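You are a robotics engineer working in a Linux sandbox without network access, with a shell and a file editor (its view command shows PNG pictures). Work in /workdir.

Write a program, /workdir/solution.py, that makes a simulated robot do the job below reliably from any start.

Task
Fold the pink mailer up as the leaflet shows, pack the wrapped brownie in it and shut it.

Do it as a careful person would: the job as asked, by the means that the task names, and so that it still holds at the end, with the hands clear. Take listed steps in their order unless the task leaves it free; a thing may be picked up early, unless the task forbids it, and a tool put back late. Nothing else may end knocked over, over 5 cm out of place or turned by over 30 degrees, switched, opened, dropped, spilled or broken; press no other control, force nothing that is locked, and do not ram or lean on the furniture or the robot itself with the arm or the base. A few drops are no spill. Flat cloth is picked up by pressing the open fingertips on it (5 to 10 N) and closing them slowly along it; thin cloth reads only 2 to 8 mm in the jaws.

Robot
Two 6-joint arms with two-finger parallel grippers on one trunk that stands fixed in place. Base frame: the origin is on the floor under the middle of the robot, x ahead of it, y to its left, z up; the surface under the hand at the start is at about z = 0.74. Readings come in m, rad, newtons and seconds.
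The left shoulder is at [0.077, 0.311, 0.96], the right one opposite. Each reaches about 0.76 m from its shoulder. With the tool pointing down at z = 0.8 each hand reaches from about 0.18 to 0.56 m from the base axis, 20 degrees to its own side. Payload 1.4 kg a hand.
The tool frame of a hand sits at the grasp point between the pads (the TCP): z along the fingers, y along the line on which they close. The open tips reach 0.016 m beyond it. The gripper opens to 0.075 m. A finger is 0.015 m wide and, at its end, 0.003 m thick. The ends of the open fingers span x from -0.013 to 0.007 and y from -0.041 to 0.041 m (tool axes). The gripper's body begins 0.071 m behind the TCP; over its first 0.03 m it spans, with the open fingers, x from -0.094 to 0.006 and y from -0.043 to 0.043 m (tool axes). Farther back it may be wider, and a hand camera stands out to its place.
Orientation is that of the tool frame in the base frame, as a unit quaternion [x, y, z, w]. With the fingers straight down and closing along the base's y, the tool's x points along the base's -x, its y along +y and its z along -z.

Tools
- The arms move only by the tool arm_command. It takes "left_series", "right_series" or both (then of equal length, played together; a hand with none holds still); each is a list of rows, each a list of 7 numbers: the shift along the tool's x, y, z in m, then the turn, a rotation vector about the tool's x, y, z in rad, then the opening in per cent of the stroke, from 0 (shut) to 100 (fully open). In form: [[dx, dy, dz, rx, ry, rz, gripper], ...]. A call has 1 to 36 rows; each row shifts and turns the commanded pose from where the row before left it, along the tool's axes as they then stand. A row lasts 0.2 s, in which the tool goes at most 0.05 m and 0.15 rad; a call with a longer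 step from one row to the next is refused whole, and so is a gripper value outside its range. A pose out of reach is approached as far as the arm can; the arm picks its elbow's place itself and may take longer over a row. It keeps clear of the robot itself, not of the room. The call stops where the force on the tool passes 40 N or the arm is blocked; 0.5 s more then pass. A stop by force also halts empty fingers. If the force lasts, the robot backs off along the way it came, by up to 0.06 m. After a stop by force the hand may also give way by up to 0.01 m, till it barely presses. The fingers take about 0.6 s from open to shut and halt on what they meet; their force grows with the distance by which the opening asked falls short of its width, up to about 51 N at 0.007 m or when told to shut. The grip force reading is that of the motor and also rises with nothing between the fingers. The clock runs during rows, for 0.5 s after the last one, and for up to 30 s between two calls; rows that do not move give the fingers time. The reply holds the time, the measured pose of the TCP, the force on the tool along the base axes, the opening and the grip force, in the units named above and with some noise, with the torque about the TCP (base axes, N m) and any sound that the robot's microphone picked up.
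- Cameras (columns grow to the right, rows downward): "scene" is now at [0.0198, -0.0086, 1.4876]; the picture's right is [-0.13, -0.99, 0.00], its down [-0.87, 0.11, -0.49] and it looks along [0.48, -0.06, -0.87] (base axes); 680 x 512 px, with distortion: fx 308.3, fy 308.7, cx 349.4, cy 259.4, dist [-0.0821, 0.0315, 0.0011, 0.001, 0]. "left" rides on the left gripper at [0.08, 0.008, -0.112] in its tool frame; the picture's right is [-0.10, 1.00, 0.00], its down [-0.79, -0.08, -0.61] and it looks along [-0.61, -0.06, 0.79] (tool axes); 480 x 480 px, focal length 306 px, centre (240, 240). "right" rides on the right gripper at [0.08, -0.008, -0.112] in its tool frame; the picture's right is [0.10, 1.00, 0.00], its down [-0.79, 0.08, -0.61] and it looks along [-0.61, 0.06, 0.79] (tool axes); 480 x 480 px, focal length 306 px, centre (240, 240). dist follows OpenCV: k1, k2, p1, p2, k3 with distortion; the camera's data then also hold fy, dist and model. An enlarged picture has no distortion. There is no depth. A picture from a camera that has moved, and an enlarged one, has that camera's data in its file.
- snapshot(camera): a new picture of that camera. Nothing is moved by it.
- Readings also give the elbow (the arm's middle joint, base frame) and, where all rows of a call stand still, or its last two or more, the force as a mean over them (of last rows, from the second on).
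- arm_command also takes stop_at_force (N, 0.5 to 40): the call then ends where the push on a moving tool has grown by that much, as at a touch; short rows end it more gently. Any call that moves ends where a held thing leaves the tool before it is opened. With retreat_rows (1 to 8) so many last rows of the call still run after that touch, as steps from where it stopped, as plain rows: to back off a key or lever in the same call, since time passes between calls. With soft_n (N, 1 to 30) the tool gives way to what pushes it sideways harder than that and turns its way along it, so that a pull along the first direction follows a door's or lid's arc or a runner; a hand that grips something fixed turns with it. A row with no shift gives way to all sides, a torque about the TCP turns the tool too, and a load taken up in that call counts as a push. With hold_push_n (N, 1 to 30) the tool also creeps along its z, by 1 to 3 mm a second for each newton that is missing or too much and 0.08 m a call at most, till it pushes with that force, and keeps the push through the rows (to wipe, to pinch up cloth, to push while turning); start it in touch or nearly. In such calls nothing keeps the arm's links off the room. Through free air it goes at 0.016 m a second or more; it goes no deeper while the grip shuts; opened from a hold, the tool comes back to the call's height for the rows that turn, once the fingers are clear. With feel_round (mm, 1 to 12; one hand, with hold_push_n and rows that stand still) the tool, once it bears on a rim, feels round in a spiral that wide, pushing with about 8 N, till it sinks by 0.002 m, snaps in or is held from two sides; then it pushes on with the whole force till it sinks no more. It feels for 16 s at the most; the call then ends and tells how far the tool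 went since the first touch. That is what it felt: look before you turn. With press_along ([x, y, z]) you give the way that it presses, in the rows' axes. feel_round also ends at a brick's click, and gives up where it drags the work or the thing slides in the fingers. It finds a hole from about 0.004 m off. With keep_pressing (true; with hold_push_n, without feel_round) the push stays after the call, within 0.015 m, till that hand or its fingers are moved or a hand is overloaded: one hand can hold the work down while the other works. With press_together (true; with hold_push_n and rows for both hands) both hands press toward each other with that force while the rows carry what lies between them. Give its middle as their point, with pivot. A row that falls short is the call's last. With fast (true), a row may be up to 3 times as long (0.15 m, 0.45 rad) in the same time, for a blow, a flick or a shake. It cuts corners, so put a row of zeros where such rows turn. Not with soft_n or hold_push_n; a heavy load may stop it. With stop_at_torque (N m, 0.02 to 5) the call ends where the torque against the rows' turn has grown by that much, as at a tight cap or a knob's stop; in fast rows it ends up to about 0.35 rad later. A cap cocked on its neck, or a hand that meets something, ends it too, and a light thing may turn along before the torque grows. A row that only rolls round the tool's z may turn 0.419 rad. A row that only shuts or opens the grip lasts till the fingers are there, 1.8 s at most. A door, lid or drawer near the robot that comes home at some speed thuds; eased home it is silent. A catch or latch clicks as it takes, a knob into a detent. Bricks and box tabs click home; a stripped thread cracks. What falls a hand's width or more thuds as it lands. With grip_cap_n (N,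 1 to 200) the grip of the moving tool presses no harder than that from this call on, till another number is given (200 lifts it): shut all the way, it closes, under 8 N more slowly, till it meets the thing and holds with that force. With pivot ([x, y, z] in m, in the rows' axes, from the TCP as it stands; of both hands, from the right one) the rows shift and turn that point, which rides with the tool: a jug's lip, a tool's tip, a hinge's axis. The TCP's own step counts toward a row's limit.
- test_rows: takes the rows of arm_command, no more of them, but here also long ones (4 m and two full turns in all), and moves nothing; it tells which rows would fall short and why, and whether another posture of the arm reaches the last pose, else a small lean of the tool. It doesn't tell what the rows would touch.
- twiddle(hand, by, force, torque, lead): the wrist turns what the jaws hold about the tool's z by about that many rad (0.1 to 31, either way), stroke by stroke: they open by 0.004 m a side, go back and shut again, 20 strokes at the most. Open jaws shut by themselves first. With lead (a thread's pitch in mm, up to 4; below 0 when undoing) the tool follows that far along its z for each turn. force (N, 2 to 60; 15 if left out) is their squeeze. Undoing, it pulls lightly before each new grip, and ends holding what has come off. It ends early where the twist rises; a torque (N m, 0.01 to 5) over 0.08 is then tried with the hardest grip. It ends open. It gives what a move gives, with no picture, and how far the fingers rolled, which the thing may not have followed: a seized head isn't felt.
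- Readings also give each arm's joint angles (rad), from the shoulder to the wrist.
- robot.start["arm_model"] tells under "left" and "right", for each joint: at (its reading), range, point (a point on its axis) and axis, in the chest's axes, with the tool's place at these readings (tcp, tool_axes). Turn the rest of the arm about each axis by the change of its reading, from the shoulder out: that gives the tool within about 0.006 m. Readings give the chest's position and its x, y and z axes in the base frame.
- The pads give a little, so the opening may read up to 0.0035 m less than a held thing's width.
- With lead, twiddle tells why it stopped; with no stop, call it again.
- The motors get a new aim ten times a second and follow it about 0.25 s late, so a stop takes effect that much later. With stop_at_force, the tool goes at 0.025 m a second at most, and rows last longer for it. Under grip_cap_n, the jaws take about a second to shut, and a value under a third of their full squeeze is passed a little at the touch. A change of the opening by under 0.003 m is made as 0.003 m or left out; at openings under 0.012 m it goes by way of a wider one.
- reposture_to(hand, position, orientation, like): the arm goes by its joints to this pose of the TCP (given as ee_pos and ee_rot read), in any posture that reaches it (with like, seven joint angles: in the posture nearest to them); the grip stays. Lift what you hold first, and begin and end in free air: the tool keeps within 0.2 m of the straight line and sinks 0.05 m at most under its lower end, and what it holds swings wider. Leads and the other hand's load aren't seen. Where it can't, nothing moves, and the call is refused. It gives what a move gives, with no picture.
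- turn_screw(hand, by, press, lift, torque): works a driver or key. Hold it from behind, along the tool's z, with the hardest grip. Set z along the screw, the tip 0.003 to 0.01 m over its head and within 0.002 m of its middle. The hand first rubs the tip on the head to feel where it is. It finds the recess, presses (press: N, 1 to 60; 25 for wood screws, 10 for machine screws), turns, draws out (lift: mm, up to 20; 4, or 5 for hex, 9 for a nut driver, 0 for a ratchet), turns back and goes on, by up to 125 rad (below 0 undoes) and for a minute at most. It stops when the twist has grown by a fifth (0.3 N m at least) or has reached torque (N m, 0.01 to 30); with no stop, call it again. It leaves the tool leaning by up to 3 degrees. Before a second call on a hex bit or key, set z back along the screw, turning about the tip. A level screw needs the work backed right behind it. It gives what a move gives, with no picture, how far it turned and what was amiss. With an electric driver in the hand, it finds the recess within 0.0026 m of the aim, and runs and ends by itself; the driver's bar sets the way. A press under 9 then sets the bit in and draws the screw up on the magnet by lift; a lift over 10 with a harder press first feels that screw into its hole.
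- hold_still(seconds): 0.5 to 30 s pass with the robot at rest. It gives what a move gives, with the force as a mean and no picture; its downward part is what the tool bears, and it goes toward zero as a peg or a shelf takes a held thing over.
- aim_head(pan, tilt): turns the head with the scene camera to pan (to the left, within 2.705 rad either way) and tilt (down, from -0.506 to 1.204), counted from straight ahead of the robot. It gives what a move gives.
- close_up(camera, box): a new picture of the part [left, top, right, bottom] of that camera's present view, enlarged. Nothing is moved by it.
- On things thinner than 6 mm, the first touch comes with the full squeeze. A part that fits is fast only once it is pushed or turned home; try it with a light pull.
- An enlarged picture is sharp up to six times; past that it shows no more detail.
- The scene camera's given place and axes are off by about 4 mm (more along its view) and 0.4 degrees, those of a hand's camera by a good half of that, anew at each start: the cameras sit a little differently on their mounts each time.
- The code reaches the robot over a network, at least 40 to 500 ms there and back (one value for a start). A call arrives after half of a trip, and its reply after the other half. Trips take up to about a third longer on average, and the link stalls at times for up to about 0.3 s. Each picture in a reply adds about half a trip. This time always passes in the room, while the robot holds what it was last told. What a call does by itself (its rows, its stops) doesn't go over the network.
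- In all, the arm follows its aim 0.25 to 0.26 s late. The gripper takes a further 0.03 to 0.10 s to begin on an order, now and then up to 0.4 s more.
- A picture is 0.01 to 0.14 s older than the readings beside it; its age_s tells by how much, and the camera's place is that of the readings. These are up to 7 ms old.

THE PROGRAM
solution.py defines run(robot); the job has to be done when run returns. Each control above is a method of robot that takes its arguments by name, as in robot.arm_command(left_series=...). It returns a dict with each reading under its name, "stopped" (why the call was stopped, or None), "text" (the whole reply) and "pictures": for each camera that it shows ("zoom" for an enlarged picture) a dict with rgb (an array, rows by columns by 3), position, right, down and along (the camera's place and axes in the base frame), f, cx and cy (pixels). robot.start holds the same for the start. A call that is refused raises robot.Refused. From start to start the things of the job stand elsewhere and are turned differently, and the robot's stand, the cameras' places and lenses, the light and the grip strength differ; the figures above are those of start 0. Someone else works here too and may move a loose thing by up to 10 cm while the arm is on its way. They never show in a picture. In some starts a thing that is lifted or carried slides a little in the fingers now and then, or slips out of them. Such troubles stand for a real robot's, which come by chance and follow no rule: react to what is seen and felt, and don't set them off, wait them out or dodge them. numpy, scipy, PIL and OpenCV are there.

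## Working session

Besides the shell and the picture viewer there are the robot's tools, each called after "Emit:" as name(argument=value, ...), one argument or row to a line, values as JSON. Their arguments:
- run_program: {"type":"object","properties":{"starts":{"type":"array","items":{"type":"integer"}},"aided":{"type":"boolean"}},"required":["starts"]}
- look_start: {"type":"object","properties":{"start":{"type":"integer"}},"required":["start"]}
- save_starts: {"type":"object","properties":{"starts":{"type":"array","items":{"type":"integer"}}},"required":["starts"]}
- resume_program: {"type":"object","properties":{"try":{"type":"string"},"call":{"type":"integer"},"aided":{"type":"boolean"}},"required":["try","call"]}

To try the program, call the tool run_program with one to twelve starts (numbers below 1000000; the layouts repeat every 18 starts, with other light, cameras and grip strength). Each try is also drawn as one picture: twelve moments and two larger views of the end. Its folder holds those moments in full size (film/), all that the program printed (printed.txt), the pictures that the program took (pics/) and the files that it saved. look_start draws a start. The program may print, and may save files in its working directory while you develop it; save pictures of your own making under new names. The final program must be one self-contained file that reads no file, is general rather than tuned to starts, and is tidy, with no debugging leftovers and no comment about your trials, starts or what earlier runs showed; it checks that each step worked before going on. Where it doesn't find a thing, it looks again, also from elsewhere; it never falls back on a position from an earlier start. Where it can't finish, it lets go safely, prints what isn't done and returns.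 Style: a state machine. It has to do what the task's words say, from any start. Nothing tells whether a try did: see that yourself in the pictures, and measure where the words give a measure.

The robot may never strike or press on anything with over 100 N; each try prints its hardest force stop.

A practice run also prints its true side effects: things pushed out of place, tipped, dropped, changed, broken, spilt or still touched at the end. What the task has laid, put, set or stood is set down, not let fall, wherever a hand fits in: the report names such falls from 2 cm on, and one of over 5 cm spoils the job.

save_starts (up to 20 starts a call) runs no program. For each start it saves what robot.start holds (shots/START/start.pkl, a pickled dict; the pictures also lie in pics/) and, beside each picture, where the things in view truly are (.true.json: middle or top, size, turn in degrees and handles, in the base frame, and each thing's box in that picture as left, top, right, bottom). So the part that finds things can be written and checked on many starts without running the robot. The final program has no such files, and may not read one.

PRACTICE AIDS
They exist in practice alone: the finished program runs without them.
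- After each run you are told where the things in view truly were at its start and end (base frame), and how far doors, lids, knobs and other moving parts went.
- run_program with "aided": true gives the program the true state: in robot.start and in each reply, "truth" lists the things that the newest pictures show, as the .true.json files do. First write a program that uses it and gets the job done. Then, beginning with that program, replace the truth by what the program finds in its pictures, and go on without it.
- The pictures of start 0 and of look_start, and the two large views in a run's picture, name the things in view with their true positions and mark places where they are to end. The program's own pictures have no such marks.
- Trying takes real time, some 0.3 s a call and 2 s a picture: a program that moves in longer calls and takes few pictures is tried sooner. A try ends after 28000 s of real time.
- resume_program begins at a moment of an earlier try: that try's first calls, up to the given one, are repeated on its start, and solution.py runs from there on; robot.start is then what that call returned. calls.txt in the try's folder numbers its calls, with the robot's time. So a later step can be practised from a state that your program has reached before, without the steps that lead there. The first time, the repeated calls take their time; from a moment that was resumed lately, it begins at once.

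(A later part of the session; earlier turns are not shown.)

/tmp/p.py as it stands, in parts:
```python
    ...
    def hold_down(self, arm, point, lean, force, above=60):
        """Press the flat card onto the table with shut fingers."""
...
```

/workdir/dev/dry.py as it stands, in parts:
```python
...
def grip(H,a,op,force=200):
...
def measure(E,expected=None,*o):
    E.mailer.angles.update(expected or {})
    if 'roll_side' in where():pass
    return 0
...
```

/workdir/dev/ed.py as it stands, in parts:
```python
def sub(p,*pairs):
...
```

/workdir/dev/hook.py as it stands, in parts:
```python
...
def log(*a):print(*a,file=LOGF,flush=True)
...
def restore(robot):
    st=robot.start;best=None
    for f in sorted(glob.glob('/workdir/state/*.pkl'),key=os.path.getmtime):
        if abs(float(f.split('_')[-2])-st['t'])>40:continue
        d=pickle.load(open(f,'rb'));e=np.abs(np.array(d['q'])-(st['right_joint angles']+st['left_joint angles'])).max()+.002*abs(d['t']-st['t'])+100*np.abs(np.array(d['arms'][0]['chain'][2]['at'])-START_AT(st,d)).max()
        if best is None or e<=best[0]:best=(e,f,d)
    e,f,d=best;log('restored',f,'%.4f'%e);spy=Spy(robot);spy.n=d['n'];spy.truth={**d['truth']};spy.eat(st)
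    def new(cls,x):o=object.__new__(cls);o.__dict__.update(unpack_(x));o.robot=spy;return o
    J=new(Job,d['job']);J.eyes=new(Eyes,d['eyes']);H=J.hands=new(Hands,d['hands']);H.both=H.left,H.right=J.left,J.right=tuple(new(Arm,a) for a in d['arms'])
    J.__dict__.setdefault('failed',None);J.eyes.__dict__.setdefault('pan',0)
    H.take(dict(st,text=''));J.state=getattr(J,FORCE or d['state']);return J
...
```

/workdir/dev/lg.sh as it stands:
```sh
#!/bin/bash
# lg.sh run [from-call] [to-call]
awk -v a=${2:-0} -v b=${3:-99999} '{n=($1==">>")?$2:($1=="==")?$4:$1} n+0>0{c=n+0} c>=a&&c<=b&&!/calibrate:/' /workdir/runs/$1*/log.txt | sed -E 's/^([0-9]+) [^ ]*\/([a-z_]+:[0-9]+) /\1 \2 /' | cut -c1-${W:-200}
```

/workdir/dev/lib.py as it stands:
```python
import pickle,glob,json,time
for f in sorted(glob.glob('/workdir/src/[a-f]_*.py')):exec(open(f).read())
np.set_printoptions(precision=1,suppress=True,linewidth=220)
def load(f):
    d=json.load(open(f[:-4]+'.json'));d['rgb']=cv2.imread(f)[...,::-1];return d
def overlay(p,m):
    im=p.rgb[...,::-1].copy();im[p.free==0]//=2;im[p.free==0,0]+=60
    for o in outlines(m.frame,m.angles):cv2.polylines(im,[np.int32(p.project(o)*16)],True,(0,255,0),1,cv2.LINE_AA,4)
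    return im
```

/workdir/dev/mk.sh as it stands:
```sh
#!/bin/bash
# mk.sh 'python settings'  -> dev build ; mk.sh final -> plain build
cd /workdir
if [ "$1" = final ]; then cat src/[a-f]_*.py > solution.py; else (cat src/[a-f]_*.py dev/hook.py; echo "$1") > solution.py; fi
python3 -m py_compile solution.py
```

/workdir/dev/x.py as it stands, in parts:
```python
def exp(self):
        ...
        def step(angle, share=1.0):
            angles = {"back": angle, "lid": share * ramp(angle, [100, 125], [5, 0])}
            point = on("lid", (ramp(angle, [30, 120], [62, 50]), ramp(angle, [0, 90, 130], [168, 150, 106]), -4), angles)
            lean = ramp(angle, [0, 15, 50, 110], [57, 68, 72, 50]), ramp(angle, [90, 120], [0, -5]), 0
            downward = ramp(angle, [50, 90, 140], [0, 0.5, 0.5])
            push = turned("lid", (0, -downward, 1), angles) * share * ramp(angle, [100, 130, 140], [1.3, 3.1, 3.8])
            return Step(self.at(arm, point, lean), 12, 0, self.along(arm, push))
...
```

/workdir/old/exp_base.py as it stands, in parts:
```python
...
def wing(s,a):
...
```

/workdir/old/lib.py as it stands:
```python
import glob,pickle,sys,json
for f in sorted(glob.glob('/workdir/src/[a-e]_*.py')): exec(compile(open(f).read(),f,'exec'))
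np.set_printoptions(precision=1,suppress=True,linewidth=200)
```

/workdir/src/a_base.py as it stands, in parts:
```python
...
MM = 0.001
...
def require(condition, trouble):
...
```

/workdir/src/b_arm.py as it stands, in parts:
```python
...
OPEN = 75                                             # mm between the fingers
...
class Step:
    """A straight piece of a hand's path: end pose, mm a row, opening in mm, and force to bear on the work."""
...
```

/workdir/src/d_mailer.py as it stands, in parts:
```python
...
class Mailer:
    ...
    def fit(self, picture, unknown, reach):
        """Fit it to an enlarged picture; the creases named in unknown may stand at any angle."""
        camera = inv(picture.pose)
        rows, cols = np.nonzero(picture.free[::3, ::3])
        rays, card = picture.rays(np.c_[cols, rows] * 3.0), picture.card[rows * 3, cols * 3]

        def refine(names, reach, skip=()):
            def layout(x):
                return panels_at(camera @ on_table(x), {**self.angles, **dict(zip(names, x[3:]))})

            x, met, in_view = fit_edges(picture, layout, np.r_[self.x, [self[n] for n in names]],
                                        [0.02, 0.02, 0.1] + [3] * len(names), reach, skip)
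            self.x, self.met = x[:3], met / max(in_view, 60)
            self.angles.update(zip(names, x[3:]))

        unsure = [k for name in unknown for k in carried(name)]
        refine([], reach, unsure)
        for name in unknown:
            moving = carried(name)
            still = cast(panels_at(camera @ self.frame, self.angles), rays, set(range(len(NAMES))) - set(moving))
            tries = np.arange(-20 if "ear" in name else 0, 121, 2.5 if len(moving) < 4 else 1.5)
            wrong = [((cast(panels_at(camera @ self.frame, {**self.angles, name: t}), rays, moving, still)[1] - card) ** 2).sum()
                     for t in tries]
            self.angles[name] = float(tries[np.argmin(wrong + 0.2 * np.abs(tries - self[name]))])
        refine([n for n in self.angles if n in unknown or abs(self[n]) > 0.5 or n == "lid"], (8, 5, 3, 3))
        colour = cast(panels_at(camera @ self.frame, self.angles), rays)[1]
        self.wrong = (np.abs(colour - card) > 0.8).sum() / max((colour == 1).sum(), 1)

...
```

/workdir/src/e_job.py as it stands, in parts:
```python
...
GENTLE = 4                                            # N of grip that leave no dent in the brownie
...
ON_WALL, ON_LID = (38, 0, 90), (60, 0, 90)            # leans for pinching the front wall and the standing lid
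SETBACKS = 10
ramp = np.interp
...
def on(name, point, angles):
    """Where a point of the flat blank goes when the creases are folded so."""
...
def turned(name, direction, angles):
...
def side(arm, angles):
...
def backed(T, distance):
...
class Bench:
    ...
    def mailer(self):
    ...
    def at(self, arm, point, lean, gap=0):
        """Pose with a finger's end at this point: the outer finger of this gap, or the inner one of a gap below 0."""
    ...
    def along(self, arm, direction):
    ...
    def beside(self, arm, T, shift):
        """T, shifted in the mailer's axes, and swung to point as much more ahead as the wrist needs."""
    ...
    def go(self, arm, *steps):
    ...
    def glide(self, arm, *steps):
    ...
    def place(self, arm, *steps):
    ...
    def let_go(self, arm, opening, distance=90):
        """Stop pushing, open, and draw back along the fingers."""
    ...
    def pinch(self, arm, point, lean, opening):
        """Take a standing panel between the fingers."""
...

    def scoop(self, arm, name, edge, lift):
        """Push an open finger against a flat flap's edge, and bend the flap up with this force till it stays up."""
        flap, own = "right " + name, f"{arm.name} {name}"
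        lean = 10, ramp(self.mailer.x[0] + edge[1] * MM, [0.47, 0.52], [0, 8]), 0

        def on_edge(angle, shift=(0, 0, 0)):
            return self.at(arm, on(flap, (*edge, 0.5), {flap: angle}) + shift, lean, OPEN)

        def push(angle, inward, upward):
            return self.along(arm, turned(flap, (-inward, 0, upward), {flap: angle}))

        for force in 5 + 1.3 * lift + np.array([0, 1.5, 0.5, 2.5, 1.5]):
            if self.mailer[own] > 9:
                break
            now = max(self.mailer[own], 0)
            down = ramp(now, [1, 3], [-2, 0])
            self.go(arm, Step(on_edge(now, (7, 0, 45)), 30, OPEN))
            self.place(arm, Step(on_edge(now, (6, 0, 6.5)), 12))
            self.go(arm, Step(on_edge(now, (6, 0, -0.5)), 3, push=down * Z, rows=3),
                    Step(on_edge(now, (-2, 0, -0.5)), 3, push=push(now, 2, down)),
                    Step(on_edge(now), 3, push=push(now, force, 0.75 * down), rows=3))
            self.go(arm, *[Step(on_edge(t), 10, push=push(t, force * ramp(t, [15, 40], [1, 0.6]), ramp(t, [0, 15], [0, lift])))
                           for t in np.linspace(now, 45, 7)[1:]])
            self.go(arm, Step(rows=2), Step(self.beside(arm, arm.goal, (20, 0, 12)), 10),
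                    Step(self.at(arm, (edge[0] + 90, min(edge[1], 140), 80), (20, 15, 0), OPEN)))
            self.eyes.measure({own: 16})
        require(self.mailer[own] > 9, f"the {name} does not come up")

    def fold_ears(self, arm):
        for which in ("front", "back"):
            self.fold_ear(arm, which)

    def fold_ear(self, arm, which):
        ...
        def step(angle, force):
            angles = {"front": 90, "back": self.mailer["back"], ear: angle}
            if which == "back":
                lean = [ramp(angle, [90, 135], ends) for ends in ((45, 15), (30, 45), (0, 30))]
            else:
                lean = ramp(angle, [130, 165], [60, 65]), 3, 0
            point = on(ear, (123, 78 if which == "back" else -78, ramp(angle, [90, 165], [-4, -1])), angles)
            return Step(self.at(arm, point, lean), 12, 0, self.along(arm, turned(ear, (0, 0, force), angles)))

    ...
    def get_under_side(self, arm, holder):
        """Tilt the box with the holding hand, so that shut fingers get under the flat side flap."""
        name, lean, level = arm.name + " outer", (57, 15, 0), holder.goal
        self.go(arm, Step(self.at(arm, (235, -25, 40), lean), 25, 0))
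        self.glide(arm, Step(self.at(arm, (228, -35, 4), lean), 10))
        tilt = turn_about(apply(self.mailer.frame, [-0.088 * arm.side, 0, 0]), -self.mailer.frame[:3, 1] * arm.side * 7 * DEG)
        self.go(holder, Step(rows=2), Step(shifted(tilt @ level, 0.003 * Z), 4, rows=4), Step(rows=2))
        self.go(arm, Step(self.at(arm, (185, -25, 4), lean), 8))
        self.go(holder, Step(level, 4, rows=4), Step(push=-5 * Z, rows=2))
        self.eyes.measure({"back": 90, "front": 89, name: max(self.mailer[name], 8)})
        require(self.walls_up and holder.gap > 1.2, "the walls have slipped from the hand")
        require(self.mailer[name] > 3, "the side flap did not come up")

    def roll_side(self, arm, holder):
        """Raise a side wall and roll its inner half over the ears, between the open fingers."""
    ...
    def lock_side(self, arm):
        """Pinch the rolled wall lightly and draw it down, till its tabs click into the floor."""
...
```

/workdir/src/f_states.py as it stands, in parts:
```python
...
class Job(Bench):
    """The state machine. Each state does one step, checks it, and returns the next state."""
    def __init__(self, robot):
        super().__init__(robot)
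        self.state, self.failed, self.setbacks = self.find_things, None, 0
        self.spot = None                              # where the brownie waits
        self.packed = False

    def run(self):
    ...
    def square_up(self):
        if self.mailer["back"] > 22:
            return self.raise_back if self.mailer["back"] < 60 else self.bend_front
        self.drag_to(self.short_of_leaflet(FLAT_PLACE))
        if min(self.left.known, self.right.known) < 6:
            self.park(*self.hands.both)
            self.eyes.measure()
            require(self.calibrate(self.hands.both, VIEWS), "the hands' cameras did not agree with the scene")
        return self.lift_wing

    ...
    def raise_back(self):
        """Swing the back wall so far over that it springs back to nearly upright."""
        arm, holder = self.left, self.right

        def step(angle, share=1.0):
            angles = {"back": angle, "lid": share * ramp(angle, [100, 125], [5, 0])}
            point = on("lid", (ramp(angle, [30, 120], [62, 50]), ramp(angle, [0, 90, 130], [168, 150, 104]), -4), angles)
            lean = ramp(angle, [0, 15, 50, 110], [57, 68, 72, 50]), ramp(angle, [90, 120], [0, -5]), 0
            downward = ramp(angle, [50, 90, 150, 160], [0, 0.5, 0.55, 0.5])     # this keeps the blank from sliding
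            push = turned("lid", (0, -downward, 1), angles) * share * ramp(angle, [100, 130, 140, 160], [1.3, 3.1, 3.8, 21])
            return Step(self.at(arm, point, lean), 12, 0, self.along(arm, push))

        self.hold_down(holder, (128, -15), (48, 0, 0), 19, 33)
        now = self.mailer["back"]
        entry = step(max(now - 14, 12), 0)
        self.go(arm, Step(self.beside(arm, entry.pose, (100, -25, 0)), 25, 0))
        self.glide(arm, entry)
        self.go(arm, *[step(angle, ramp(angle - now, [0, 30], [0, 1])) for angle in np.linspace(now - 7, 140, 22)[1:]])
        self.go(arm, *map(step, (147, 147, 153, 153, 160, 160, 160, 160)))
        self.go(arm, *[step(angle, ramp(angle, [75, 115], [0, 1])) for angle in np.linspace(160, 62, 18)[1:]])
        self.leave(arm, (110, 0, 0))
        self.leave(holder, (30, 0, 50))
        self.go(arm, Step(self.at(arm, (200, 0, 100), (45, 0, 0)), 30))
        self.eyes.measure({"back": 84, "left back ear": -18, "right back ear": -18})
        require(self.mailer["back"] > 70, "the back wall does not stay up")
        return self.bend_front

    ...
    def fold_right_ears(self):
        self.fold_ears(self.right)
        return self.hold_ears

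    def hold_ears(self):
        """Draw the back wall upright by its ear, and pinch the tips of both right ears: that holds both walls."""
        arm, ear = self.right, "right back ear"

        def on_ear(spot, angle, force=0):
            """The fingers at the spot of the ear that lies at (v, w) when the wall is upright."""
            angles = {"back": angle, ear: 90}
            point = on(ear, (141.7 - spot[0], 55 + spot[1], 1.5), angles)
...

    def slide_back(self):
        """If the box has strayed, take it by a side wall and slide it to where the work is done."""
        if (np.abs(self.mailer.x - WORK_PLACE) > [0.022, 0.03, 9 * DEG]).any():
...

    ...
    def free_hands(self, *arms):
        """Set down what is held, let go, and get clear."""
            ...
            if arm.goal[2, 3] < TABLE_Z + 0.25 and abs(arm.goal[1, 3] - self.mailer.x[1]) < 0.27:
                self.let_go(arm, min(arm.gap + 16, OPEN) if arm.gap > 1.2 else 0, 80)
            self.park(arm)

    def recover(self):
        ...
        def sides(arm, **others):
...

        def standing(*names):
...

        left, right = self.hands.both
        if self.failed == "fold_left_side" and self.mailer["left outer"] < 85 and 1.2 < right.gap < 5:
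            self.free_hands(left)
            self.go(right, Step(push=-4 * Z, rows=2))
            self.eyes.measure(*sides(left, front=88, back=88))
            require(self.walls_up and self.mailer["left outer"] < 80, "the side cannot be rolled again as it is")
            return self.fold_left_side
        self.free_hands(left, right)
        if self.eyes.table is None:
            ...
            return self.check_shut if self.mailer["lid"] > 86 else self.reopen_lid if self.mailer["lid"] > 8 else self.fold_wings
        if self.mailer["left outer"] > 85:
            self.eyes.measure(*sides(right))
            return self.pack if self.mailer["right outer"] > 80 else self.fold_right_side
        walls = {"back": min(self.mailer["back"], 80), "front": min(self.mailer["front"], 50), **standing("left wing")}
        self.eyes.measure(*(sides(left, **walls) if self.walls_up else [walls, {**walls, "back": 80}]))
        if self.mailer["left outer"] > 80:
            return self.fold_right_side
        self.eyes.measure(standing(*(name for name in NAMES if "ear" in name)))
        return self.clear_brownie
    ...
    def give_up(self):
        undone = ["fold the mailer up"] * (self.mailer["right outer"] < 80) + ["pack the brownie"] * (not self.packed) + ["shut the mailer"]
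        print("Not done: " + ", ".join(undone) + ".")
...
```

```bash
cd /workdir
cp -r src old/src_ctx9; cat dev/ed.py; python3 - <<'E'
exec(open('/workdir/dev/ed.py').read())
import re
s=open('/workdir/src/e_job.py').read()
a=s.index('    def scoop(');b=s.index('    def fold_ears(')
s=s[:a]+'''    def scoop(self, arm, name, edge, lift):
        """Push an open finger against a flat flap's edge, and bend the flap up with this force till it stays up."""
        flap, own = "right " + name, f"{arm.name} {name}"

        def on_edge(angle, shift=(0, 0, 0)):
            return self.at(arm, on(flap, (*edge, 0.5), {flap: angle}) + shift - under * np.array([0.5, 0, 1]), lean, OPEN)

        def push(angle, inward, upward):
            return self.along(arm, turned(flap, (-inward, 0, upward), {flap: angle}))

        for more in (0, 1.5, 0.5, 2.5, 1.5):
            if self.mailer[own] > 9:
                break
            now = max(self.mailer[own], 0)
            under = on(flap, (*edge, 0), {flap: now})[2]      # room for the finger's end under the edge
            lean = ramp(under, [1.5, 3], [10, 28]), ramp(self.mailer.x[0] + edge[1] * MM, [0.47, 0.52], [0, 8]), 0
            force = (5 + 1.3 * lift + more) * ramp(under, [1.5, 3], [1, 0.7])
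            self.go(arm, Step(on_edge(now, (10, 0, 45)), 30, OPEN))
            self.place(arm, Step(on_edge(now, (6 + under, 0, 6.5)), 12))
            self.go(arm, Step(on_edge(now, (6 + under, 0, -0.5)), 3, push=-2 * Z, rows=3),
                    Step(on_edge(now, (-2, 0, -0.5)), 3, push=push(now, 2, -2)),
                    Step(on_edge(now), 3, push=push(now, force, -1.5), rows=3))
            self.go(arm, *[Step(on_edge(t), 10, push=push(t, force * ramp(t, [22, 43], [1, 0.65]), ramp(t - now, [0, 15], [0, lift])))
                           for t in np.linspace(now, 43, 7)[1:]])
            self.go(arm, Step(rows=2), Step(self.beside(arm, arm.goal, (20, 0, 12)), 10),
                    Step(self.at(arm, (edge[0] + 90, min(edge[1], 140), 80), (20, 15, 0), OPEN)))
            self.eyes.measure({own: 16})
        require(self.mailer[own] > 9, f"the {name} does not come up")

'''+s[b:]
open('/workdir/src/e_job.py','w').write(s)
sub('e','''                lean = [ramp(angle, [90, 135], ends) for ends in ((45, 15), (30, 45), (0, 30))]''',
'''                lean = [ramp(angle, [-35, 20, 90, 135], marks) for marks in ((45, 45, 45, 15), (8, 30, 30, 45), (0, 0, 0, 30))]''')
s=open('/workdir/src/f_states.py').read()
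a=s.index('    def hold_ears(');b=s.index('    def slide_back(')
s=s[:a]+'''    def set_back(self):
        """Stand the back wall so that its ears pass under the side wall's top, and the side wall passes the wing."""
        arm, aim = self.right, UPRIGHT

        def about_lid(angle):
            return self.at(arm, on("lid", (66, 150, 1.5), {"back": angle}), ON_LID)

        if abs(self.mailer["back"] - UPRIGHT) > 2:
            entry = about_lid(self.mailer["back"] - 1)
            self.go(arm, Step(self.beside(arm, backed(entry, 100), (0, -20, 0)), 25, 60), Step(backed(entry, 90)))
            self.glide(arm, Step(entry, 15))
            for _ in range(4):
                self.place(arm, Step(about_lid(aim), 8))
                self.hands.grip(arm, 0, GENTLE)
                self.hands.grip(arm, 30)
                self.eyes.measure({"back": UPRIGHT})
                aim += UPRIGHT - self.mailer["back"]
                if abs(self.mailer["back"] - UPRIGHT) < 2:
                    break
            self.go(arm, Step(backed(arm.goal, 90)))
        self.go(arm, Step(self.at(arm, (200, -10, 110), (40, 20, 20)), 25))
        self.eyes.measure({name: self.mailer[name] for name in ("back", "front", "right wing")})
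        require(self.walls_up, "the walls do not stand upright")
        return self.fold_right_side

    def fold_right_side(self):
        """Roll the side wall, lock it, and take the box over by it."""
        arm = self.right
        self.roll_side(arm, self.left)
        self.lock_side(arm)
        self.hands.grip(arm, 0)
        self.go(arm, Step(push=-5 * Z, rows=2))
        self.let_go(self.left, 30)
        return self.flatten_wing

    def flatten_wing(self):
        """Bend the left wing back again, out of the side wall's way."""
        arm = self.left

        def step(angle, force):
            angles = {"back": self.mailer["back"], "right wing": angle}
            return Step(self.at(arm, on("right wing", (113, 176, 9), angles), (ramp(angle, [10, 50], [35, 5]), 35, 0)), 8, 0,
                        self.along(arm, turned("right wing", (0, 0, -force), angles)))

        if self.right.grip or self.right.gap < 5:
            self.pinch(self.right, (85, 5, 22), (0, 38, 0), 30)
            self.go(self.right, Step(push=-5 * Z, rows=2))
        for last in (-26, -34, -42, None):
            self.go(arm, Step(self.at(arm, (190, -20, 110), (35, 35, 0)), 25, 0))
            self.eyes.measure({name: self.mailer[name] for name in ("back", "left wing", "left front ear", "left back ear")})
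            if self.mailer["left wing"] < 2.5:
                return self.fold_left_side
            require(last, "the wing does not bend back")
            first = self.mailer["left wing"] + 22
            clear = self.beside(arm, step(first, 0).pose, (20, -35, 10))
            self.go(arm, Step(clear, 25), step(first, 0))
            self.go(arm, *[step(angle, ramp(first - angle, [20, 35], [0, 1.6])) for angle in np.linspace(first, last, 9)[1:]])
            self.go(arm, Step(self.beside(arm, step(20, 0).pose, (15, -10, 0)), 12))
            self.mailer.angles["left wing"] = 0

    def fold_left_side(self):
        if self.mailer["left outer"] < 20:
            self.fold_ears(self.left)
        self.roll_side(self.left, self.right)
        self.lock_side(self.left)
        for arm in (self.right, self.left):
            self.let_go(arm, 24, 80)
            self.go(arm, Step(self.at(arm, (200, -30, 130), (30, 15, 60)), 25))
        self.eyes.measure({"left outer": 90, "right outer": 90})
        require(min(self.mailer["left outer"], self.mailer["right outer"]) > 80, "a side wall has sprung open")
        return self.pack

'''+s[b:]
open('/workdir/src/f_states.py','w').write(s)
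sub('f','return self.hold_ears','return self.set_back',
'''            downward = ramp(angle, [50, 90, 150, 160], [0, 0.5, 0.55, 0.5])     # this keeps the blank from sliding
            push = turned("lid", (0, -downward, 1), angles) * share * ramp(angle, [100, 130, 140, 160], [1.3, 3.1, 3.8, 21])
            return Step(self.at(arm, point, lean), 12, 0, self.along(arm, push))
''','''            downward = ramp(angle, [50, 90, 140, 155], [0, 0.5, 0.5, 0.22])     # this keeps the blank from sliding
            push = turned("lid", (0, -downward, 1), angles) * share * ramp(angle, [100, 130, 140, 155], [1.3, 3.1, 3.8, 28])
            return Step(self.at(arm, point, lean), 12, 0, self.along(arm, push))
''','[168, 150, 104]','[168, 150, 106]',
'''        self.go(arm, *map(step, (147, 147, 153, 153, 160, 160, 160, 160)))
        self.go(arm, *[step(angle, ramp(angle, [75, 115], [0, 1])) for angle in np.linspace(160, 62, 18)[1:]])''',
'''        self.go(arm, *map(step, (143, 143, 146, 146, 149, 149, 152, 152, 155, 155, 155, 155, 155)))
        self.go(arm, step(155, 0.4), *[step(angle, ramp(angle, [85, 125], [0, 1])) for angle in np.linspace(140, 66, 13)])''',
'''{"back": 84, "left back ear": -18, "right back ear": -18})
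        require(self.mailer["back"] > 70, "the back wall does not stay up")''',
'''{"back": 90, "left back ear": -22, "right back ear": -22})
        require(self.mailer["back"] > UPRIGHT - 1.5, "the back wall does not stay up")
        self.creased = True''',
'return self.raise_back if self.mailer["back"] < 60 else self.bend_front','return self.bend_front if self.creased else self.raise_back',
'        self.packed = False\n','        self.creased = self.packed = False\n',
'so far over that it springs back to nearly upright','so far over, and press it so, that it springs back only to upright',
'self.let_go(arm, min(arm.gap + 16, OPEN) if arm.gap > 1.2 else 0, 80)','self.let_go(arm, min(arm.gap + 18, OPEN), 80)',
'''        if self.failed == "fold_left_side" and self.mailer["left outer"] < 85 and 1.2 < right.gap < 5:
            self.free_hands(left)
            self.go(right, Step(push=-4 * Z, rows=2))
            self.eyes.measure(*sides(left, front=88, back=88))
            require(self.walls_up and self.mailer["left outer"] < 80, "the side cannot be rolled again as it is")
            return self.fold_left_side
''','''        if self.failed in ("fold_right_ears", "set_back", "fold_right_side") and self.mailer["right outer"] < 85 and 1.2 < left.gap < 5:
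            self.free_hands(right)
            self.go(left, Step(push=-6 * Z, rows=2))
            self.eyes.measure(*sides(right, **standing("front", "back")))
            self.eyes.measure(standing("right front ear", "right back ear"))
            require(self.mailer["front"] > 80 > self.mailer["right outer"], "the side cannot be rolled again as it is")
            return self.fold_right_ears if self.mailer["right outer"] < 20 else self.set_back
''','''        if self.mailer["left outer"] > 85:
            self.eyes.measure(*sides(right))
            return self.pack if self.mailer["right outer"] > 80 else self.fold_right_side
        walls = {"back": min(self.mailer["back"], 80), "front": min(self.mailer["front"], 50), **standing("left wing")}
        self.eyes.measure(*(sides(left, **walls) if self.walls_up else [walls, {**walls, "back": 80}]))
        if self.mailer["left outer"] > 80:
            return self.fold_right_side
''','''        if self.mailer["right outer"] > 85:
            self.eyes.measure(*sides(left))
            return self.pack if self.mailer["left outer"] > 80 else self.flatten_wing
        walls = {"front": min(self.mailer["front"], 50), **standing("back", "left wing")}
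        self.eyes.measure(*(sides(right, **walls) if self.walls_up else [walls, {**walls, "back": 80}]))
        if self.mailer["right outer"] > 80:
            return self.flatten_wing
''','(self.mailer["right outer"] < 80) + ["pack','(self.mailer["left outer"] < 80) + ["pack')
sub('e','SETBACKS = 10','UPRIGHT = 88                                          # degrees of the back wall at which a side wall rolls freely\nSETBACKS = 10',
'''        self.eyes.measure({"back": 90, "front": 89, name''','''        self.eyes.measure({"back": UPRIGHT, "front": 89, name''')
sub('d','np.arange(-20 if "ear" in name else 0, 121','np.arange(-30 if "ear" in name else -6 if "wing" in name else 0, 121')
E
sed -i "s/J.__dict__.setdefault('failed',None)/J.__dict__.setdefault('failed',None);J.__dict__.setdefault('creased',False)/" dev/hook.py
sed -i "s/    E.mailer.angles.update(expected or {})/    E.mailer.angles.update(expected or {})\n    if 'fold_ear' in where():E.mailer.angles['back']=73/" dev/dry.py
OMP_NUM_THREADS=1 python3 dev/dry.py 1 2>&1 | cut -c1-200
```

```text
def sub(p,*pairs):
    import glob
    p=glob.glob('/workdir/src/%s_*.py'%p)[0] if len(p)==1 else p
    s=open(p).read()
    for a,b in zip(pairs[::2],pairs[1::2]):
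        assert s.count(a)==1,(a,s.count(a))
        s=s.replace(a,b)
    open(p,'w').write(s)
start 1 [0.492, 0.169, 0.741] -133.0 [0.389, -0.106, 0.754] 154.0
   clear_brownie [1, 8] [ 492.  169. -133.] [ 389. -106.  154.]
   clear_brownie [9, 88] [ 492.  169. -133.] [ 520. -210.  -90.]
   square_up [18, 209] [330.   0. -90.] [ 520. -210.  -90.]
   raise_front:1460 hand23 
   raise_front:1461 hand23 
   fold_left_ears:1475/pinch:993 hand20 
   fold_left_ears:1476 hand15 
   fold_left_ears:1477/let_go:950 hand15 
   fold_left_ears:1477/let_go:952 hand19 
   fold_right_side:1515/roll_side:1172 hand23 
   fold_left_side:1550/roll_side:1172 hand-10 
   fold_left_side:1550/roll_side:1174 hand1 
   fold_left_side:1551/lock_side:1181 hand14 
   fold_left_side:1551/lock_side:1185 hand23 
   fold_left_side:1551/lock_side:1186 hand23 
   fold_left_side:1553/let_go:950 hand23 
   fold_left_side:1553/let_go:952 hand23 
The brownie is packed and the mailer is shut.
```

```bash
cd /workdir; sed 's#/workdir/src/#/workdir/old/src_ctx9/#' dev/dry.py > /tmp/dry_old.py; OMP_NUM_THREADS=1 python3 /tmp/dry_old.py 1 2>&1 | cut -c1-200 | grep -E "side|hold"; sed -n 1,40p dev/chk.py | cut -c1-260
```

```text
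   fold_left_side:1533/roll_side:1170 hand-6 
   fold_left_side:1533/roll_side:1172 hand4 
   fold_left_side:1534/lock_side:1179 hand17 
   fold_left_side:1537/let_go:951 plate11 
   fold_right_side:1543/pinch:991 hand11 plate11 
   fold_right_side:1543/pinch:992 hand11 plate11 
   fold_right_side:1544 plate11 
   fold_right_side:1545 plate11 
   fold_right_side:1549/roll_side:1170 hand-10 
   fold_right_side:1549/roll_side:1172 hand1 
   fold_right_side:1550/lock_side:1179 hand14 
   fold_right_side:1550/lock_side:1183 hand23 
   fold_right_side:1550/lock_side:1184 hand23 
   fold_right_side:1552/let_go:949 hand23 
   fold_right_side:1552/let_go:951 hand23 
exec(open('/workdir/dev/lib.py').read())
from scipy.spatial import ConvexHull,cKDTree
from scipy.ndimage import distance_transform_edt as edt
DOWN=facing(-Z,-X)
def lean(out=0,fwd=0,spin=0,side=1): return rot(X*side*out*DEG)@rot(-Y*fwd*DEG)@rot(Z*side*spin*DEG)@DOWN
st=pickle.load(open('/workdir/shots/5/start.pkl','rb'))
ARM={1:Arm('right',st),-1:Arm('left',st)}
def surf(V,h):
    V=np.array(V,float);out=[]
    for s in ConvexHull(V).simplices:
        a,b,c=V[s];n=int(max(np.linalg.norm(b-a),np.linalg.norm(c-a),np.linalg.norm(c-b))/h)+1
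        out+=[a+(b-a)*i/n+(c-a)*j/n for i in range(n+1) for j in range(n+1-i)]
    out=np.array(out);_,k=np.unique(np.round(out/h*1.3),axis=0,return_index=True);return np.r_[V,out[k]]
def bx(x,y,z): return list(itertools.product(x,y,z))
FP=[[(5.5,0,0),(-7,0,0),(5.5,2.7,0),(-7,2.7,0),(5.5,0,-15),(-19,0,-15),(5.5,5.5,-15),(-19,3,-15),(-5,5.5,-15)],
    [(5.5,0,-15),(-19,0,-15),(5.5,5.5,-15),(-19,3,-15),(-5,5.5,-15),(5.5,0,-40),(-42,0,-40),(5.5,14,-40),(-42,5,-40),(-15,14,-40)],
    [(5.5,0,-40),(-42,0,-40),(5.5,14,-40),(-42,5,-40),(-15,14,-40),(5.5,0,-72),(-95,0,-66),(-95,0,-72),(5.5,27,-72),(-95,27,-72)],bx((-95,5.5),(0,27),(-72,-87))]
cyl=[(-44+30*np.cos(a),30*np.sin(a),z) for a in np.arange(12)*np.pi/6 for z in(-100,-195)]
BP=[bx((-94,6),(-46,46),(-87,-102)),cyl,bx((-100,-70),(-20,20),(-100,-130)),bx((-15,75),(-6,6),(-135,-146)),bx((72,102),(-20,20),(-122,-158))]
FIN=np.concatenate([surf(p,h) for p,h in zip(FP,(2.5,4,7,9))]);BODY=np.concatenate([surf(p,10) for p in BP])
def cloud(gap): 
    f=FIN+[0,gap/2,0];return np.r_[f,f*[1,-1,1],BODY]
SDF={}
for n,(_,_,_,o) in PANELS.items():
    m=np.zeros((900,900),np.uint8);cv2.fillPoly(m,[np.int32((np.array(o)+450)*16)],1,shift=4);SDF[n]=edt(1-m).astype(np.float32)
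def dist(P,angles,names=NAMES):
    M=fold(angles);out={}
    for n in names:
        q=apply(inv(M[n]),P*MM)*1000;ij=np.clip(np.round(q[:,:2]+450).astype(int),0,899)
        out[n]=np.hypot(SDF[n][ij[:,1],ij[:,0]],q[:,2]-1.5)-1.5
    return out
BOX=on_table([.36,0,-np.pi/2])
def setbox(x,y=0,yaw=-90):
    global BOX;BOX=on_table([x,y,yaw*DEG])
def tipT(p,o,side,at=(0,0,0)):
    """pose in box frame; p=(u,v,w) given for right hand; at = point of hand (mm, tip frame, y mirrored)"""
    return pose(np.array([p[0]*side,p[1],p[2]])*MM,rot(Z*np.pi/2)@lean(*o,side))@pose(-np.array(at)*[1,side,1]*MM)
QL={}
def ik(side,T):
    a=ARM[side];q=a.solve(BOX@T,QL.get(side))
```

```bash
cd /workdir; dev/mk.sh 'MAXSET=1;STOP="pack"'
```

```text
(no output)
```

Emit:
resume_program(
  try="075_start1",
  call=127,
  aided=true,
)

```text
start 1: the program ran to its end; ended at 405 s after 13 calls; force stops 0; side effects: none; picture: runs/077_start1/film.png
truly, at the start (base frame, m): pink mailer middle [0.492, 0.169, 0.741], turned -133.0 degrees; wrapped brownie middle [0.389, -0.106, 0.754], turned 154.0 degrees; pink mailer inside top [0.494, 0.166, 0.743], turned -133.0 degrees; pink mailer right front ear middle [0.355, 0.147, 0.741], turned to -0.0 degrees (shut 90.0, open 0.0); pink mailer right inner wall middle [0.367, 0.037, 0.741], turned to 0.0 degrees (shut 90.0, open 0.0); pink mailer front wall middle [0.43, 0.228, 0.741], turned to 0.0 degrees (shut 90.0, open 0.0); pink mailer right wall top middle [0.389, 0.06, 0.741], turned to 0.0 degrees (shut 90.0, open 0.0); pink mailer right outer wall middle [0.411, 0.084, 0.741], turned to -0.0 degrees (shut 90.0, open 0.0); pink mailer right back ear middle [0.477, 0.032, 0.741], turned to 0.0 degrees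 (shut 90.0, open 0.0); pink mailer left front ear middle [0.506, 0.307, 0.741], turned to -0.0 degrees (shut 90.0, open 0.0); pink mailer right lid wing middle [0.548, -0.019, 0.741], turned to 0.0 degrees (shut 90.0, open 0.0); pink mailer left outer wall middle [0.572, 0.255, 0.741], turned to -0.0 degrees (shut 90.0, open 0.0); pink mailer back wall middle [0.554, 0.11, 0.741], turned to -0.0 degrees (shut 90.0, open 0.0); pink mailer left wall top middle [0.595, 0.278, 0.741], turned to 0.0 degrees (shut 90.0, open 0.0); pink mailer left inner wall middle [0.616, 0.301, 0.741], turned to 0.0 degrees (shut 90.0, open 0.0); pink mailer left back ear middle [0.628, 0.191, 0.741], turned to 0.0 degrees (shut 90.0, open 0.0)
truly, at the end (base frame, m): pink mailer middle [0.325, -0.004, 0.742], turned -91.0 degrees; wrapped brownie middle [0.515, -0.216, 0.754], turned 89.0 degrees; pink mailer inside top [0.329, -0.004, 0.743], turned -91.0 degrees; pink mailer right inner wall middle [0.323, -0.185, 0.742], turned to -0.0 degrees (shut 90.0, open 0.0); pink mailer right wall top middle [0.323, -0.154, 0.742], turned to 1.0 degrees (shut 90.0, open 0.0); pink mailer right outer wall middle [0.323, -0.121, 0.741], turned to -0.0 degrees (shut 90.0, open 0.0); pink mailer right back ear middle [0.39, -0.113, 0.768], turned to -16.7 degrees (shut 90.0, open 0.0); pink mailer right front ear middle [0.239, -0.113, 0.742], turned to 1.1 degrees (shut 90.0, open 0.0); pink mailer left inner wall middle [0.327, 0.178, 0.742], turned to -0.1 degrees (shut 90.0, open 0.0); pink mailer right lid wing middle [0.391, -0.103, 0.855], turned to 0.4 degrees (shut 90.0, open 0.0); pink mailer left lid wing middle [0.387, 0.093, 0.855], turned to 19.0 degrees (shut 90.0, open 0.0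); pink mailer left wall top middle [0.326, 0.146, 0.742], turned to 0.6 degrees (shut 90.0, open 0.0); pink mailer left back ear middle [0.393, 0.104, 0.768], turned to -16.7 degrees (shut 90.0, open 0.0); pink mailer left outer wall middle [0.326, 0.114, 0.742], turned to 0.1 degrees (shut 90.0, open 0.0); pink mailer left front ear middle [0.242, 0.107, 0.742], turned to 0.2 degrees (shut 90.0, open 0.0); pink mailer back wall middle [0.384, -0.005, 0.771], turned to 83.9 degrees (shut 90.0, open 0.0)
truly, parts that move: pink mailer right front ear turns from 90 (shut) to 0 (open) degrees: -0 at the start, -0 to 1.4 on the way, 1.1 at the end; pink mailer right inner wall turns from 90 (shut) to 0 (open) degrees: 0 at the start, 0 to 0 on the way, -0 at the end; pink mailer front wall turns from 90 (shut) to 0 (open) degrees: 0 at the start, 0 to 0.1 on the way, 0.1 at the end; pink mailer right wall top turns from 90 (shut) to 0 (open) degrees: 0 at the start, 0 to 1 on the way, 1 at the end; pink mailer right outer wall turns from 90 (shut) to 0 (open) degrees: -0 at the start, -0.1 to 0.4 on the way, -0 at the end; pink mailer right back ear turns from 90 (shut) to 0 (open) degrees: 0 at the start, -28 to 0.2 on the way, -16.7 at the end; pink mailer left front ear turns from 90 (shut) to 0 (open) degrees: -0 at the start, -0 to 0.2 on the way, 0.2 at the end; pink mailer right lid wing turns from 90 (shut) to 0 (open) degrees: 0 at the start, 0 to 0.4 on the way, 0.4 at the end
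raise_back: the back wall does not stay up
raise_bac@127 recover@140 140
```

```bash
cd /workdir; W=150 dev/lg.sh 077 134 141;  W=150 dev/lg.sh 077 188 | grep -E "==|!!|SEE|back=|box|set_back|side|wing|click"
```

```text
134 raise_back:1409 L(-50,20,40) m(-0,-2,3) g0 F4.2/10 back=138 RBE=-3 LBE=-2
135 raise_back:1410 L(-54,7,21) m(-4,-7,-6) g0 F28.7/30 back=150 RBE=-28 LBE=-28
136 raise_back:1411 L(-57,99,87) m(-0,-3,-2) g0 box(325,-4,741,-91,0) back=84 RBE=-17 LBE=-17
137 leave:946 L(-166,104,88) m(2,2,-1) g0 
138 leave:946 R(156,-9,55) m(-2,6,2) g0 
139 raise_back:1414 L(-197,-0,107) m(3,-0,7) g0 
140 SEE raise_back:1415/measure:809 [333.1   0.3 -90.6] err[8.1 4.3 0.4] met0.94 wr0.00 back84/84 RBE-18/-17 LBE-17/-17
!! SETBACK 140
```

```bash
cd /workdir; ls runs/076_start1 runs/076_start1/* | head -30; grep -rhoE "back wall turns[^;]*" runs/076_start1/*.txt runs/077_start1/*.txt | head
```

```text
runs/076_start1/calls.txt
runs/076_start1/film.png
runs/076_start1/log.txt
runs/076_start1/printed.txt
runs/076_start1/s0131.jpg
runs/076_start1/s0146.jpg
runs/076_start1/solution.py

runs/076_start1:
calls.txt
film
film.png
log.txt
pics
printed.txt
s0131.jpg
s0146.jpg
solution.py

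runs/076_start1/film:
00_0s.png
01_18s.png
02_44s.png
03_64s.png
04_86s.png
05_123s.png
06_149s.png
07_197s.png
08_243s.png
09_292s.png
```

```bash
cd /workdir; cat > dev/x.py <<'E'
def exp(self):
        arm, holder = self.left, self.right
        T=self.robot.truth
        def step(angle, share=1.0):
            angles = {"back": angle, "lid": share * ramp(angle, [100, 125], [5, 0])}
            point = on("lid", (ramp(angle, [30, 120], [62, 50]), ramp(angle, [0, 90, 130], [168, 150, 106]), -4), angles)
            lean = ramp(angle, [0, 15, 50, 110], [57, 68, 72, 50]), ramp(angle, [90, 120], [0, -5]), 0
            downward = ramp(angle, [50, 90, 140, 155], [0, 0.5, 0.5, 0.22])     # this keeps the blank from sliding
            push = turned("lid", (0, -downward, 1), angles) * share * ramp(angle, [100, 130, 140, 155], [1.3, 3.1, 3.8, 28])
            return Step(self.at(arm, point, lean), 12, 0, self.along(arm, push))
        def say(w):log('   ',w,T['back']['now'],T['left back ear']['now'],T['right back ear']['now'],T['lid']['now'],T['box']['centre'],T['box']['tilt'])
        self.hold_down(holder, (128, -15), (48, 0, 0), 19, 33)
        now = self.mailer["back"]
        entry = step(max(now - 14, 12), 0)
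        self.go(arm, Step(self.beside(arm, entry.pose, (100, -25, 0)), 25, 0))
        self.glide(arm, entry)
        self.go(arm, *[step(angle, ramp(angle - now, [0, 30], [0, 1])) for angle in np.linspace(now - 7, 140, 22)[1:]])
        self.go(arm, *map(step, (143, 143, 146, 146, 149, 149, 152, 152, 155, 155, 155, 155, 155)));say('ramp')
        for k in range(3):self.go(arm,*[step(155)]*8);say('hold')
        for k in range(2):
            self.go(arm,*[step(155,.4)]*3);say('ease')
            self.go(arm,*[step(155,.7)]*2,*[step(155,1)]*5);say('again')
        self.go(arm,*[step(160,1.15)]*6);say('more')
        self.go(arm, step(155, 0.4), *[step(angle, ramp(angle, [85, 125], [0, 1])) for angle in np.linspace(140, 66, 13)]);say('back')
        self.go(arm, *[step(angle, ramp(angle, [85, 125], [0.5, 1])) for angle in np.linspace(66, 110, 10)]);say('110')
        self.go(arm, *[step(angle, ramp(angle, [85, 125], [0, 1])) for angle in np.linspace(110, 66, 25)]);say('slow')
Job.exp=exp;FORCE='exp';MAXSET=1
E
dev/mk.sh "$(cat dev/x.py)"
```

```text
(no output)
```

Emit:
resume_program(
  try="075_start1",
  call=127,
  aided=true,
)

```text
start 1: the program ran to its end; ended at 427 s after 19 calls; force stops 0; side effects: mailer right side is still touched; picture: runs/078_start1/film.png
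truly, at the start (base frame, m): pink mailer middle [0.492, 0.169, 0.741], turned -133.0 degrees; wrapped brownie middle [0.389, -0.106, 0.754], turned 154.0 degrees; pink mailer inside top [0.494, 0.166, 0.743], turned -133.0 degrees; pink mailer right front ear middle [0.355, 0.147, 0.741], turned to -0.0 degrees (shut 90.0, open 0.0); pink mailer right inner wall middle [0.367, 0.037, 0.741], turned to 0.0 degrees (shut 90.0, open 0.0); pink mailer front wall middle [0.43, 0.228, 0.741], turned to 0.0 degrees (shut 90.0, open 0.0); pink mailer right wall top middle [0.389, 0.06, 0.741], turned to 0.0 degrees (shut 90.0, open 0.0); pink mailer right outer wall middle [0.411, 0.084, 0.741], turned to -0.0 degrees (shut 90.0, open 0.0); pink mailer right back ear middle [0.477, 0.032, 0.741], turned to 0.0 degrees (shut 90.0, open 0.0); pink mailer left front ear middle [0.506, 0.307, 0.741], turned to -0.0 degrees (shut 90.0, open 0.0); pink mailer right lid wing middle [0.548, -0.019, 0.741], turned to 0.0 degrees (shut 90.0, open 0.0); pink mailer left outer wall middle [0.572, 0.255, 0.741], turned to -0.0 degrees (shut 90.0, open 0.0); pink mailer back wall middle [0.554, 0.11, 0.741], turned to -0.0 degrees (shut 90.0, open 0.0); pink mailer left wall top middle [0.595, 0.278, 0.741], turned to 0.0 degrees (shut 90.0, open 0.0); pink mailer left inner wall middle [0.616, 0.301, 0.741], turned to 0.0 degrees (shut 90.0, open 0.0); pink mailer left back ear middle [0.628, 0.191, 0.741], turned to 0.0 degrees (shut 90.0, open 0.0)
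truly, at the end (base frame, m): pink mailer middle [0.328, -0.006, 0.741], turned -92.0 degrees; wrapped brownie middle [0.515, -0.216, 0.754], turned 89.0 degrees; pink mailer inside top [0.332, -0.006, 0.743], turned -92.0 degrees; pink mailer right wall top middle [0.323, -0.155, 0.741], turned to 1.0 degrees (shut 90.0, open 0.0); pink mailer right outer wall middle [0.324, -0.123, 0.741], turned to -0.1 degrees (shut 90.0, open 0.0); pink mailer right inner wall middle [0.321, -0.187, 0.742], turned to -0.0 degrees (shut 90.0, open 0.0); pink mailer left lid wing middle [0.377, 0.09, 0.855], turned to 18.9 degrees (shut 90.0, open 0.0); pink mailer right front ear middle [0.24, -0.112, 0.742], turned to 1.3 degrees (shut 90.0, open 0.0); pink mailer left back ear middle [0.397, 0.1, 0.769], turned to -22.4 degrees (shut 90.0, open 0.0); pink mailer right back ear middle [0.39, -0.116, 0.769], turned to -23.8 degrees (shut 90.0, open 0.0); pink mailer lid middle [0.381, -0.008, 0.854], turned to 1.1 degrees (shut 90.0, open 0.0); pink mailer back wall middle [0.384, -0.008, 0.771], turned to 91.3 degrees (shut 90.0, open 0.0); pink mailer right lid wing middle [0.377, -0.106, 0.855], turned to 0.4 degrees (shut 90.0, open 0.0); pink mailer tuck flap middle [0.378, -0.007, 0.935], turned to -1.0 degrees (shut 90.0, open 0.0); pink mailer left outer wall middle [0.332, 0.112, 0.742], turned to 0.0 degrees (shut 90.0, open 0.0); pink mailer left wall top middle [0.333, 0.144, 0.742], turned to 0.7 degrees (shut 90.0, open 0.0)
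truly, parts that move: pink mailer right front ear turns from 90 (shut) to 0 (open) degrees: -0 at the start, -0 to 1.4 on the way, 1.3 at the end; pink mailer right inner wall turns from 90 (shut) to 0 (open) degrees: 0 at the start, 0 to 0 on the way, -0 at the end; pink mailer front wall turns from 90 (shut) to 0 (open) degrees: 0 at the start, 0 to 0.1 on the way, 0.1 at the end; pink mailer right wall top turns from 90 (shut) to 0 (open) degrees: 0 at the start, 0 to 1 on the way, 1 at the end; pink mailer right outer wall turns from 90 (shut) to 0 (open) degrees: -0 at the start, -0.1 to 0.4 on the way, -0.1 at the end; pink mailer right back ear turns from 90 (shut) to 0 (open) degrees: 0 at the start, -44.8 to 0.2 on the way, -23.8 at the end; pink mailer left front ear turns from 90 (shut) to 0 (open) degrees: -0 at the start, -0 to 0.1 on the way, 0.1 at the end; pink mailer right lid wing turns from 90 (shut) to 0 (open) degrees: 0 at the start, 0 to 0.4 on the way, 0.4 at the end
exp@127 146
```

```bash
cd /workdir; W=150 dev/lg.sh 078 134
```

```text
134 exp:1827 L(-50,20,41) m(-0,-2,3) g0 F4.2/9 back=137 RBE=-2
135 exp:1828 L(-53,22,16) m(-3,8,-11) g0 F28.7/27 back=148 RBE=-24 LBE=-24
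    ramp 147.8 -24.0 -24.0 1.7 [0.328, -0.006, 0.741] 0
136 exp:1829 L(-52,21,15) m(-2,7,-12) g0 F28.7/26 back=152 RBE=-39 LBE=-39
    hold 152.0 -39.1 -39.1 1.7 [0.328, -0.006, 0.741] 0
137 exp:1829 L(-52,21,15) m(-2,7,-12) g0 F28.7/28 RBE=-43
    hold 151.8 -40.5 -43.0 1.6 [0.328, -0.006, 0.741] 0
138 exp:1829 L(-52,21,15) m(-2,7,-13) g0 F28.7/28 
    hold 151.9 -40.5 -43.4 1.6 [0.328, -0.006, 0.741] 0
139 exp:1831 L(-50,24,20) m(0,11,-8) g0 F11.5/14 
    ease 151.2 -40.6 -42.7 1.6 [0.328, -0.006, 0.741] 0
140 exp:1832 L(-52,21,14) m(-2,7,-13) g0 F28.7/29 
    again 151.9 -40.8 -43.6 1.6 [0.328, -0.006, 0.741] 0
141 exp:1831 L(-50,24,19) m(-0,10,-8) g0 F11.5/14 
    ease 151.2 -40.9 -42.9 1.6 [0.328, -0.006, 0.741] 0
142 exp:1832 L(-53,21,15) m(-3,7,-13) g0 F28.7/28 
    again 151.8 -40.9 -43.5 1.6 [0.328, -0.006, 0.741] 0
143 exp:1833 L(-52,21,13) m(-2,9,-11) g0 F33.0/30 LBE=-41
    more 152.2 -41.1 -44.8 1.6 [0.328, -0.006, 0.741] 0
144 exp:1834 L(-57,102,86) m(0,1,-3) g0 back=91 RBE=-24 LBE=-22
    back 91.3 -22.4 -23.8 1.1 [0.328, -0.006, 0.741] 0
145 exp:1835 L(-53,35,67) m(-1,-1,-3) g0 F1.7/8 back=113
146 exp:1836 L(-57,100,87) m(0,-1,-2) g0 back=91
    slow 91.3 -22.4 -23.8 1.1 [0.328, -0.006, 0.741] 0
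```

```bash
cd /workdir; python3 - <<'E'
exec(open('/workdir/dev/ed.py').read())
sub('f','ramp(angle, [50, 90, 140, 155], [0, 0.5, 0.5, 0.22])','ramp(angle, [50, 90, 120, 140, 155], [0, 0.5, 0.5, 0.28, 0.18])',
'(143, 143, 146, 146, 149, 149, 152, 152, 155, 155, 155, 155, 155)))','(143, 143, 146, 146, 149, 149, 152, 152)), *[step(155)] * 20)')
E
dev/mk.sh 'MAXSET=1;STOP="pack"'
```

```text
(no output)
```

Emit:
resume_program(
  try="075_start1",
  call=127,
  aided=true,
)

```text
start 1: the program ran to its end; ended at 446 s after 27 calls; force stops 0; side effects: mailer is still touched; picture: runs/079_start1/film.png
truly, at the start (base frame, m): pink mailer middle [0.492, 0.169, 0.741], turned -133.0 degrees; wrapped brownie middle [0.389, -0.106, 0.754], turned 154.0 degrees; pink mailer inside top [0.494, 0.166, 0.743], turned -133.0 degrees; pink mailer right front ear middle [0.355, 0.147, 0.741], turned to -0.0 degrees (shut 90.0, open 0.0); pink mailer right inner wall middle [0.367, 0.037, 0.741], turned to 0.0 degrees (shut 90.0, open 0.0); pink mailer front wall middle [0.43, 0.228, 0.741], turned to 0.0 degrees (shut 90.0, open 0.0); pink mailer right wall top middle [0.389, 0.06, 0.741], turned to 0.0 degrees (shut 90.0, open 0.0); pink mailer right outer wall middle [0.411, 0.084, 0.741], turned to -0.0 degrees (shut 90.0, open 0.0); pink mailer right back ear middle [0.477, 0.032, 0.741], turned to 0.0 degrees (shut 90.0, open 0.0); pink mailer left front ear middle [0.506, 0.307, 0.741], turned to -0.0 degrees (shut 90.0, open 0.0); pink mailer right lid wing middle [0.548, -0.019, 0.741], turned to 0.0 degrees (shut 90.0, open 0.0); pink mailer left outer wall middle [0.572, 0.255, 0.741], turned to -0.0 degrees (shut 90.0, open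 0.0); pink mailer back wall middle [0.554, 0.11, 0.741], turned to -0.0 degrees (shut 90.0, open 0.0); pink mailer left wall top middle [0.595, 0.278, 0.741], turned to 0.0 degrees (shut 90.0, open 0.0); pink mailer left inner wall middle [0.616, 0.301, 0.741], turned to 0.0 degrees (shut 90.0, open 0.0); pink mailer left back ear middle [0.628, 0.191, 0.741], turned to 0.0 degrees (shut 90.0, open 0.0)
truly, at the end (base frame, m): pink mailer middle [0.378, -0.032, 0.741], turned -93.0 degrees; wrapped brownie middle [0.515, -0.216, 0.754], turned 89.0 degrees; pink mailer inside top [0.382, -0.032, 0.743], turned -93.0 degrees; pink mailer left outer wall middle [0.384, 0.085, 0.742], turned to 0.1 degrees (shut 90.0, open 0.0); pink mailer right wall top middle [0.37, -0.182, 0.742], turned to 1.0 degrees (shut 90.0, open 0.0); pink mailer right inner wall middle [0.369, -0.214, 0.742], turned to -0.0 degrees (shut 90.0, open 0.0); pink mailer right outer wall middle [0.372, -0.15, 0.742], turned to 0.1 degrees (shut 90.0, open 0.0); pink mailer left front ear middle [0.3, 0.082, 0.742], turned to 0.1 degrees (shut 90.0, open 0.0); pink mailer left wall top middle [0.386, 0.117, 0.742], turned to 1.1 degrees (shut 90.0, open 0.0); pink mailer right back ear middle [0.44, -0.143, 0.769], turned to -23.1 degrees (shut 90.0, open 0.0); pink mailer left back ear middle [0.45, 0.072, 0.769], turned to -21.4 degrees (shut 90.0, open 0.0); pink mailer right lid wing middle [0.434, -0.133, 0.855], turned to 0.4 degrees (shut 90.0, open 0.0); pink mailer front wall middle [0.293, -0.028, 0.742], turned to 0.1 degrees (shut 90.0, open 0.0); pink mailer back wall middle [0.436, -0.035, 0.771], turned to 87.1 degrees (shut 90.0, open 0.0); pink mailer left inner wall middle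 [0.387, 0.149, 0.742], turned to -0.0 degrees (shut 90.0, open 0.0); pink mailer right front ear middle [0.288, -0.138, 0.742], turned to 1.1 degrees (shut 90.0, open 0.0)
truly, parts that move: pink mailer right front ear turns from 90 (shut) to 0 (open) degrees: -0 at the start, -0 to 1.4 on the way, 1.1 at the end; pink mailer right inner wall turns from 90 (shut) to 0 (open) degrees: 0 at the start, 0 to 0 on the way, -0 at the end; pink mailer front wall turns from 90 (shut) to 0 (open) degrees: 0 at the start, 0 to 0.1 on the way, 0.1 at the end; pink mailer right wall top turns from 90 (shut) to 0 (open) degrees: 0 at the start, 0 to 1.2 on the way, 1 at the end; pink mailer right outer wall turns from 90 (shut) to 0 (open) degrees: -0 at the start, -0.1 to 0.3 on the way, 0.1 at the end; pink mailer right back ear turns from 90 (shut) to 0 (open) degrees: 0 at the start, -48 to 0.2 on the way, -23.1 at the end; pink mailer left front ear turns from 90 (shut) to 0 (open) degrees: -0 at the start, -0 to 0.1 on the way, 0.1 at the end; pink mailer right lid wing turns from 90 (shut) to 0 (open) degrees: 0 at the start, 0 to 0.4 on the way, 0.4 at the end
bend_front: the mailer is not where it was
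raise_bac@127 bend_fron@140 recover@154 154
```

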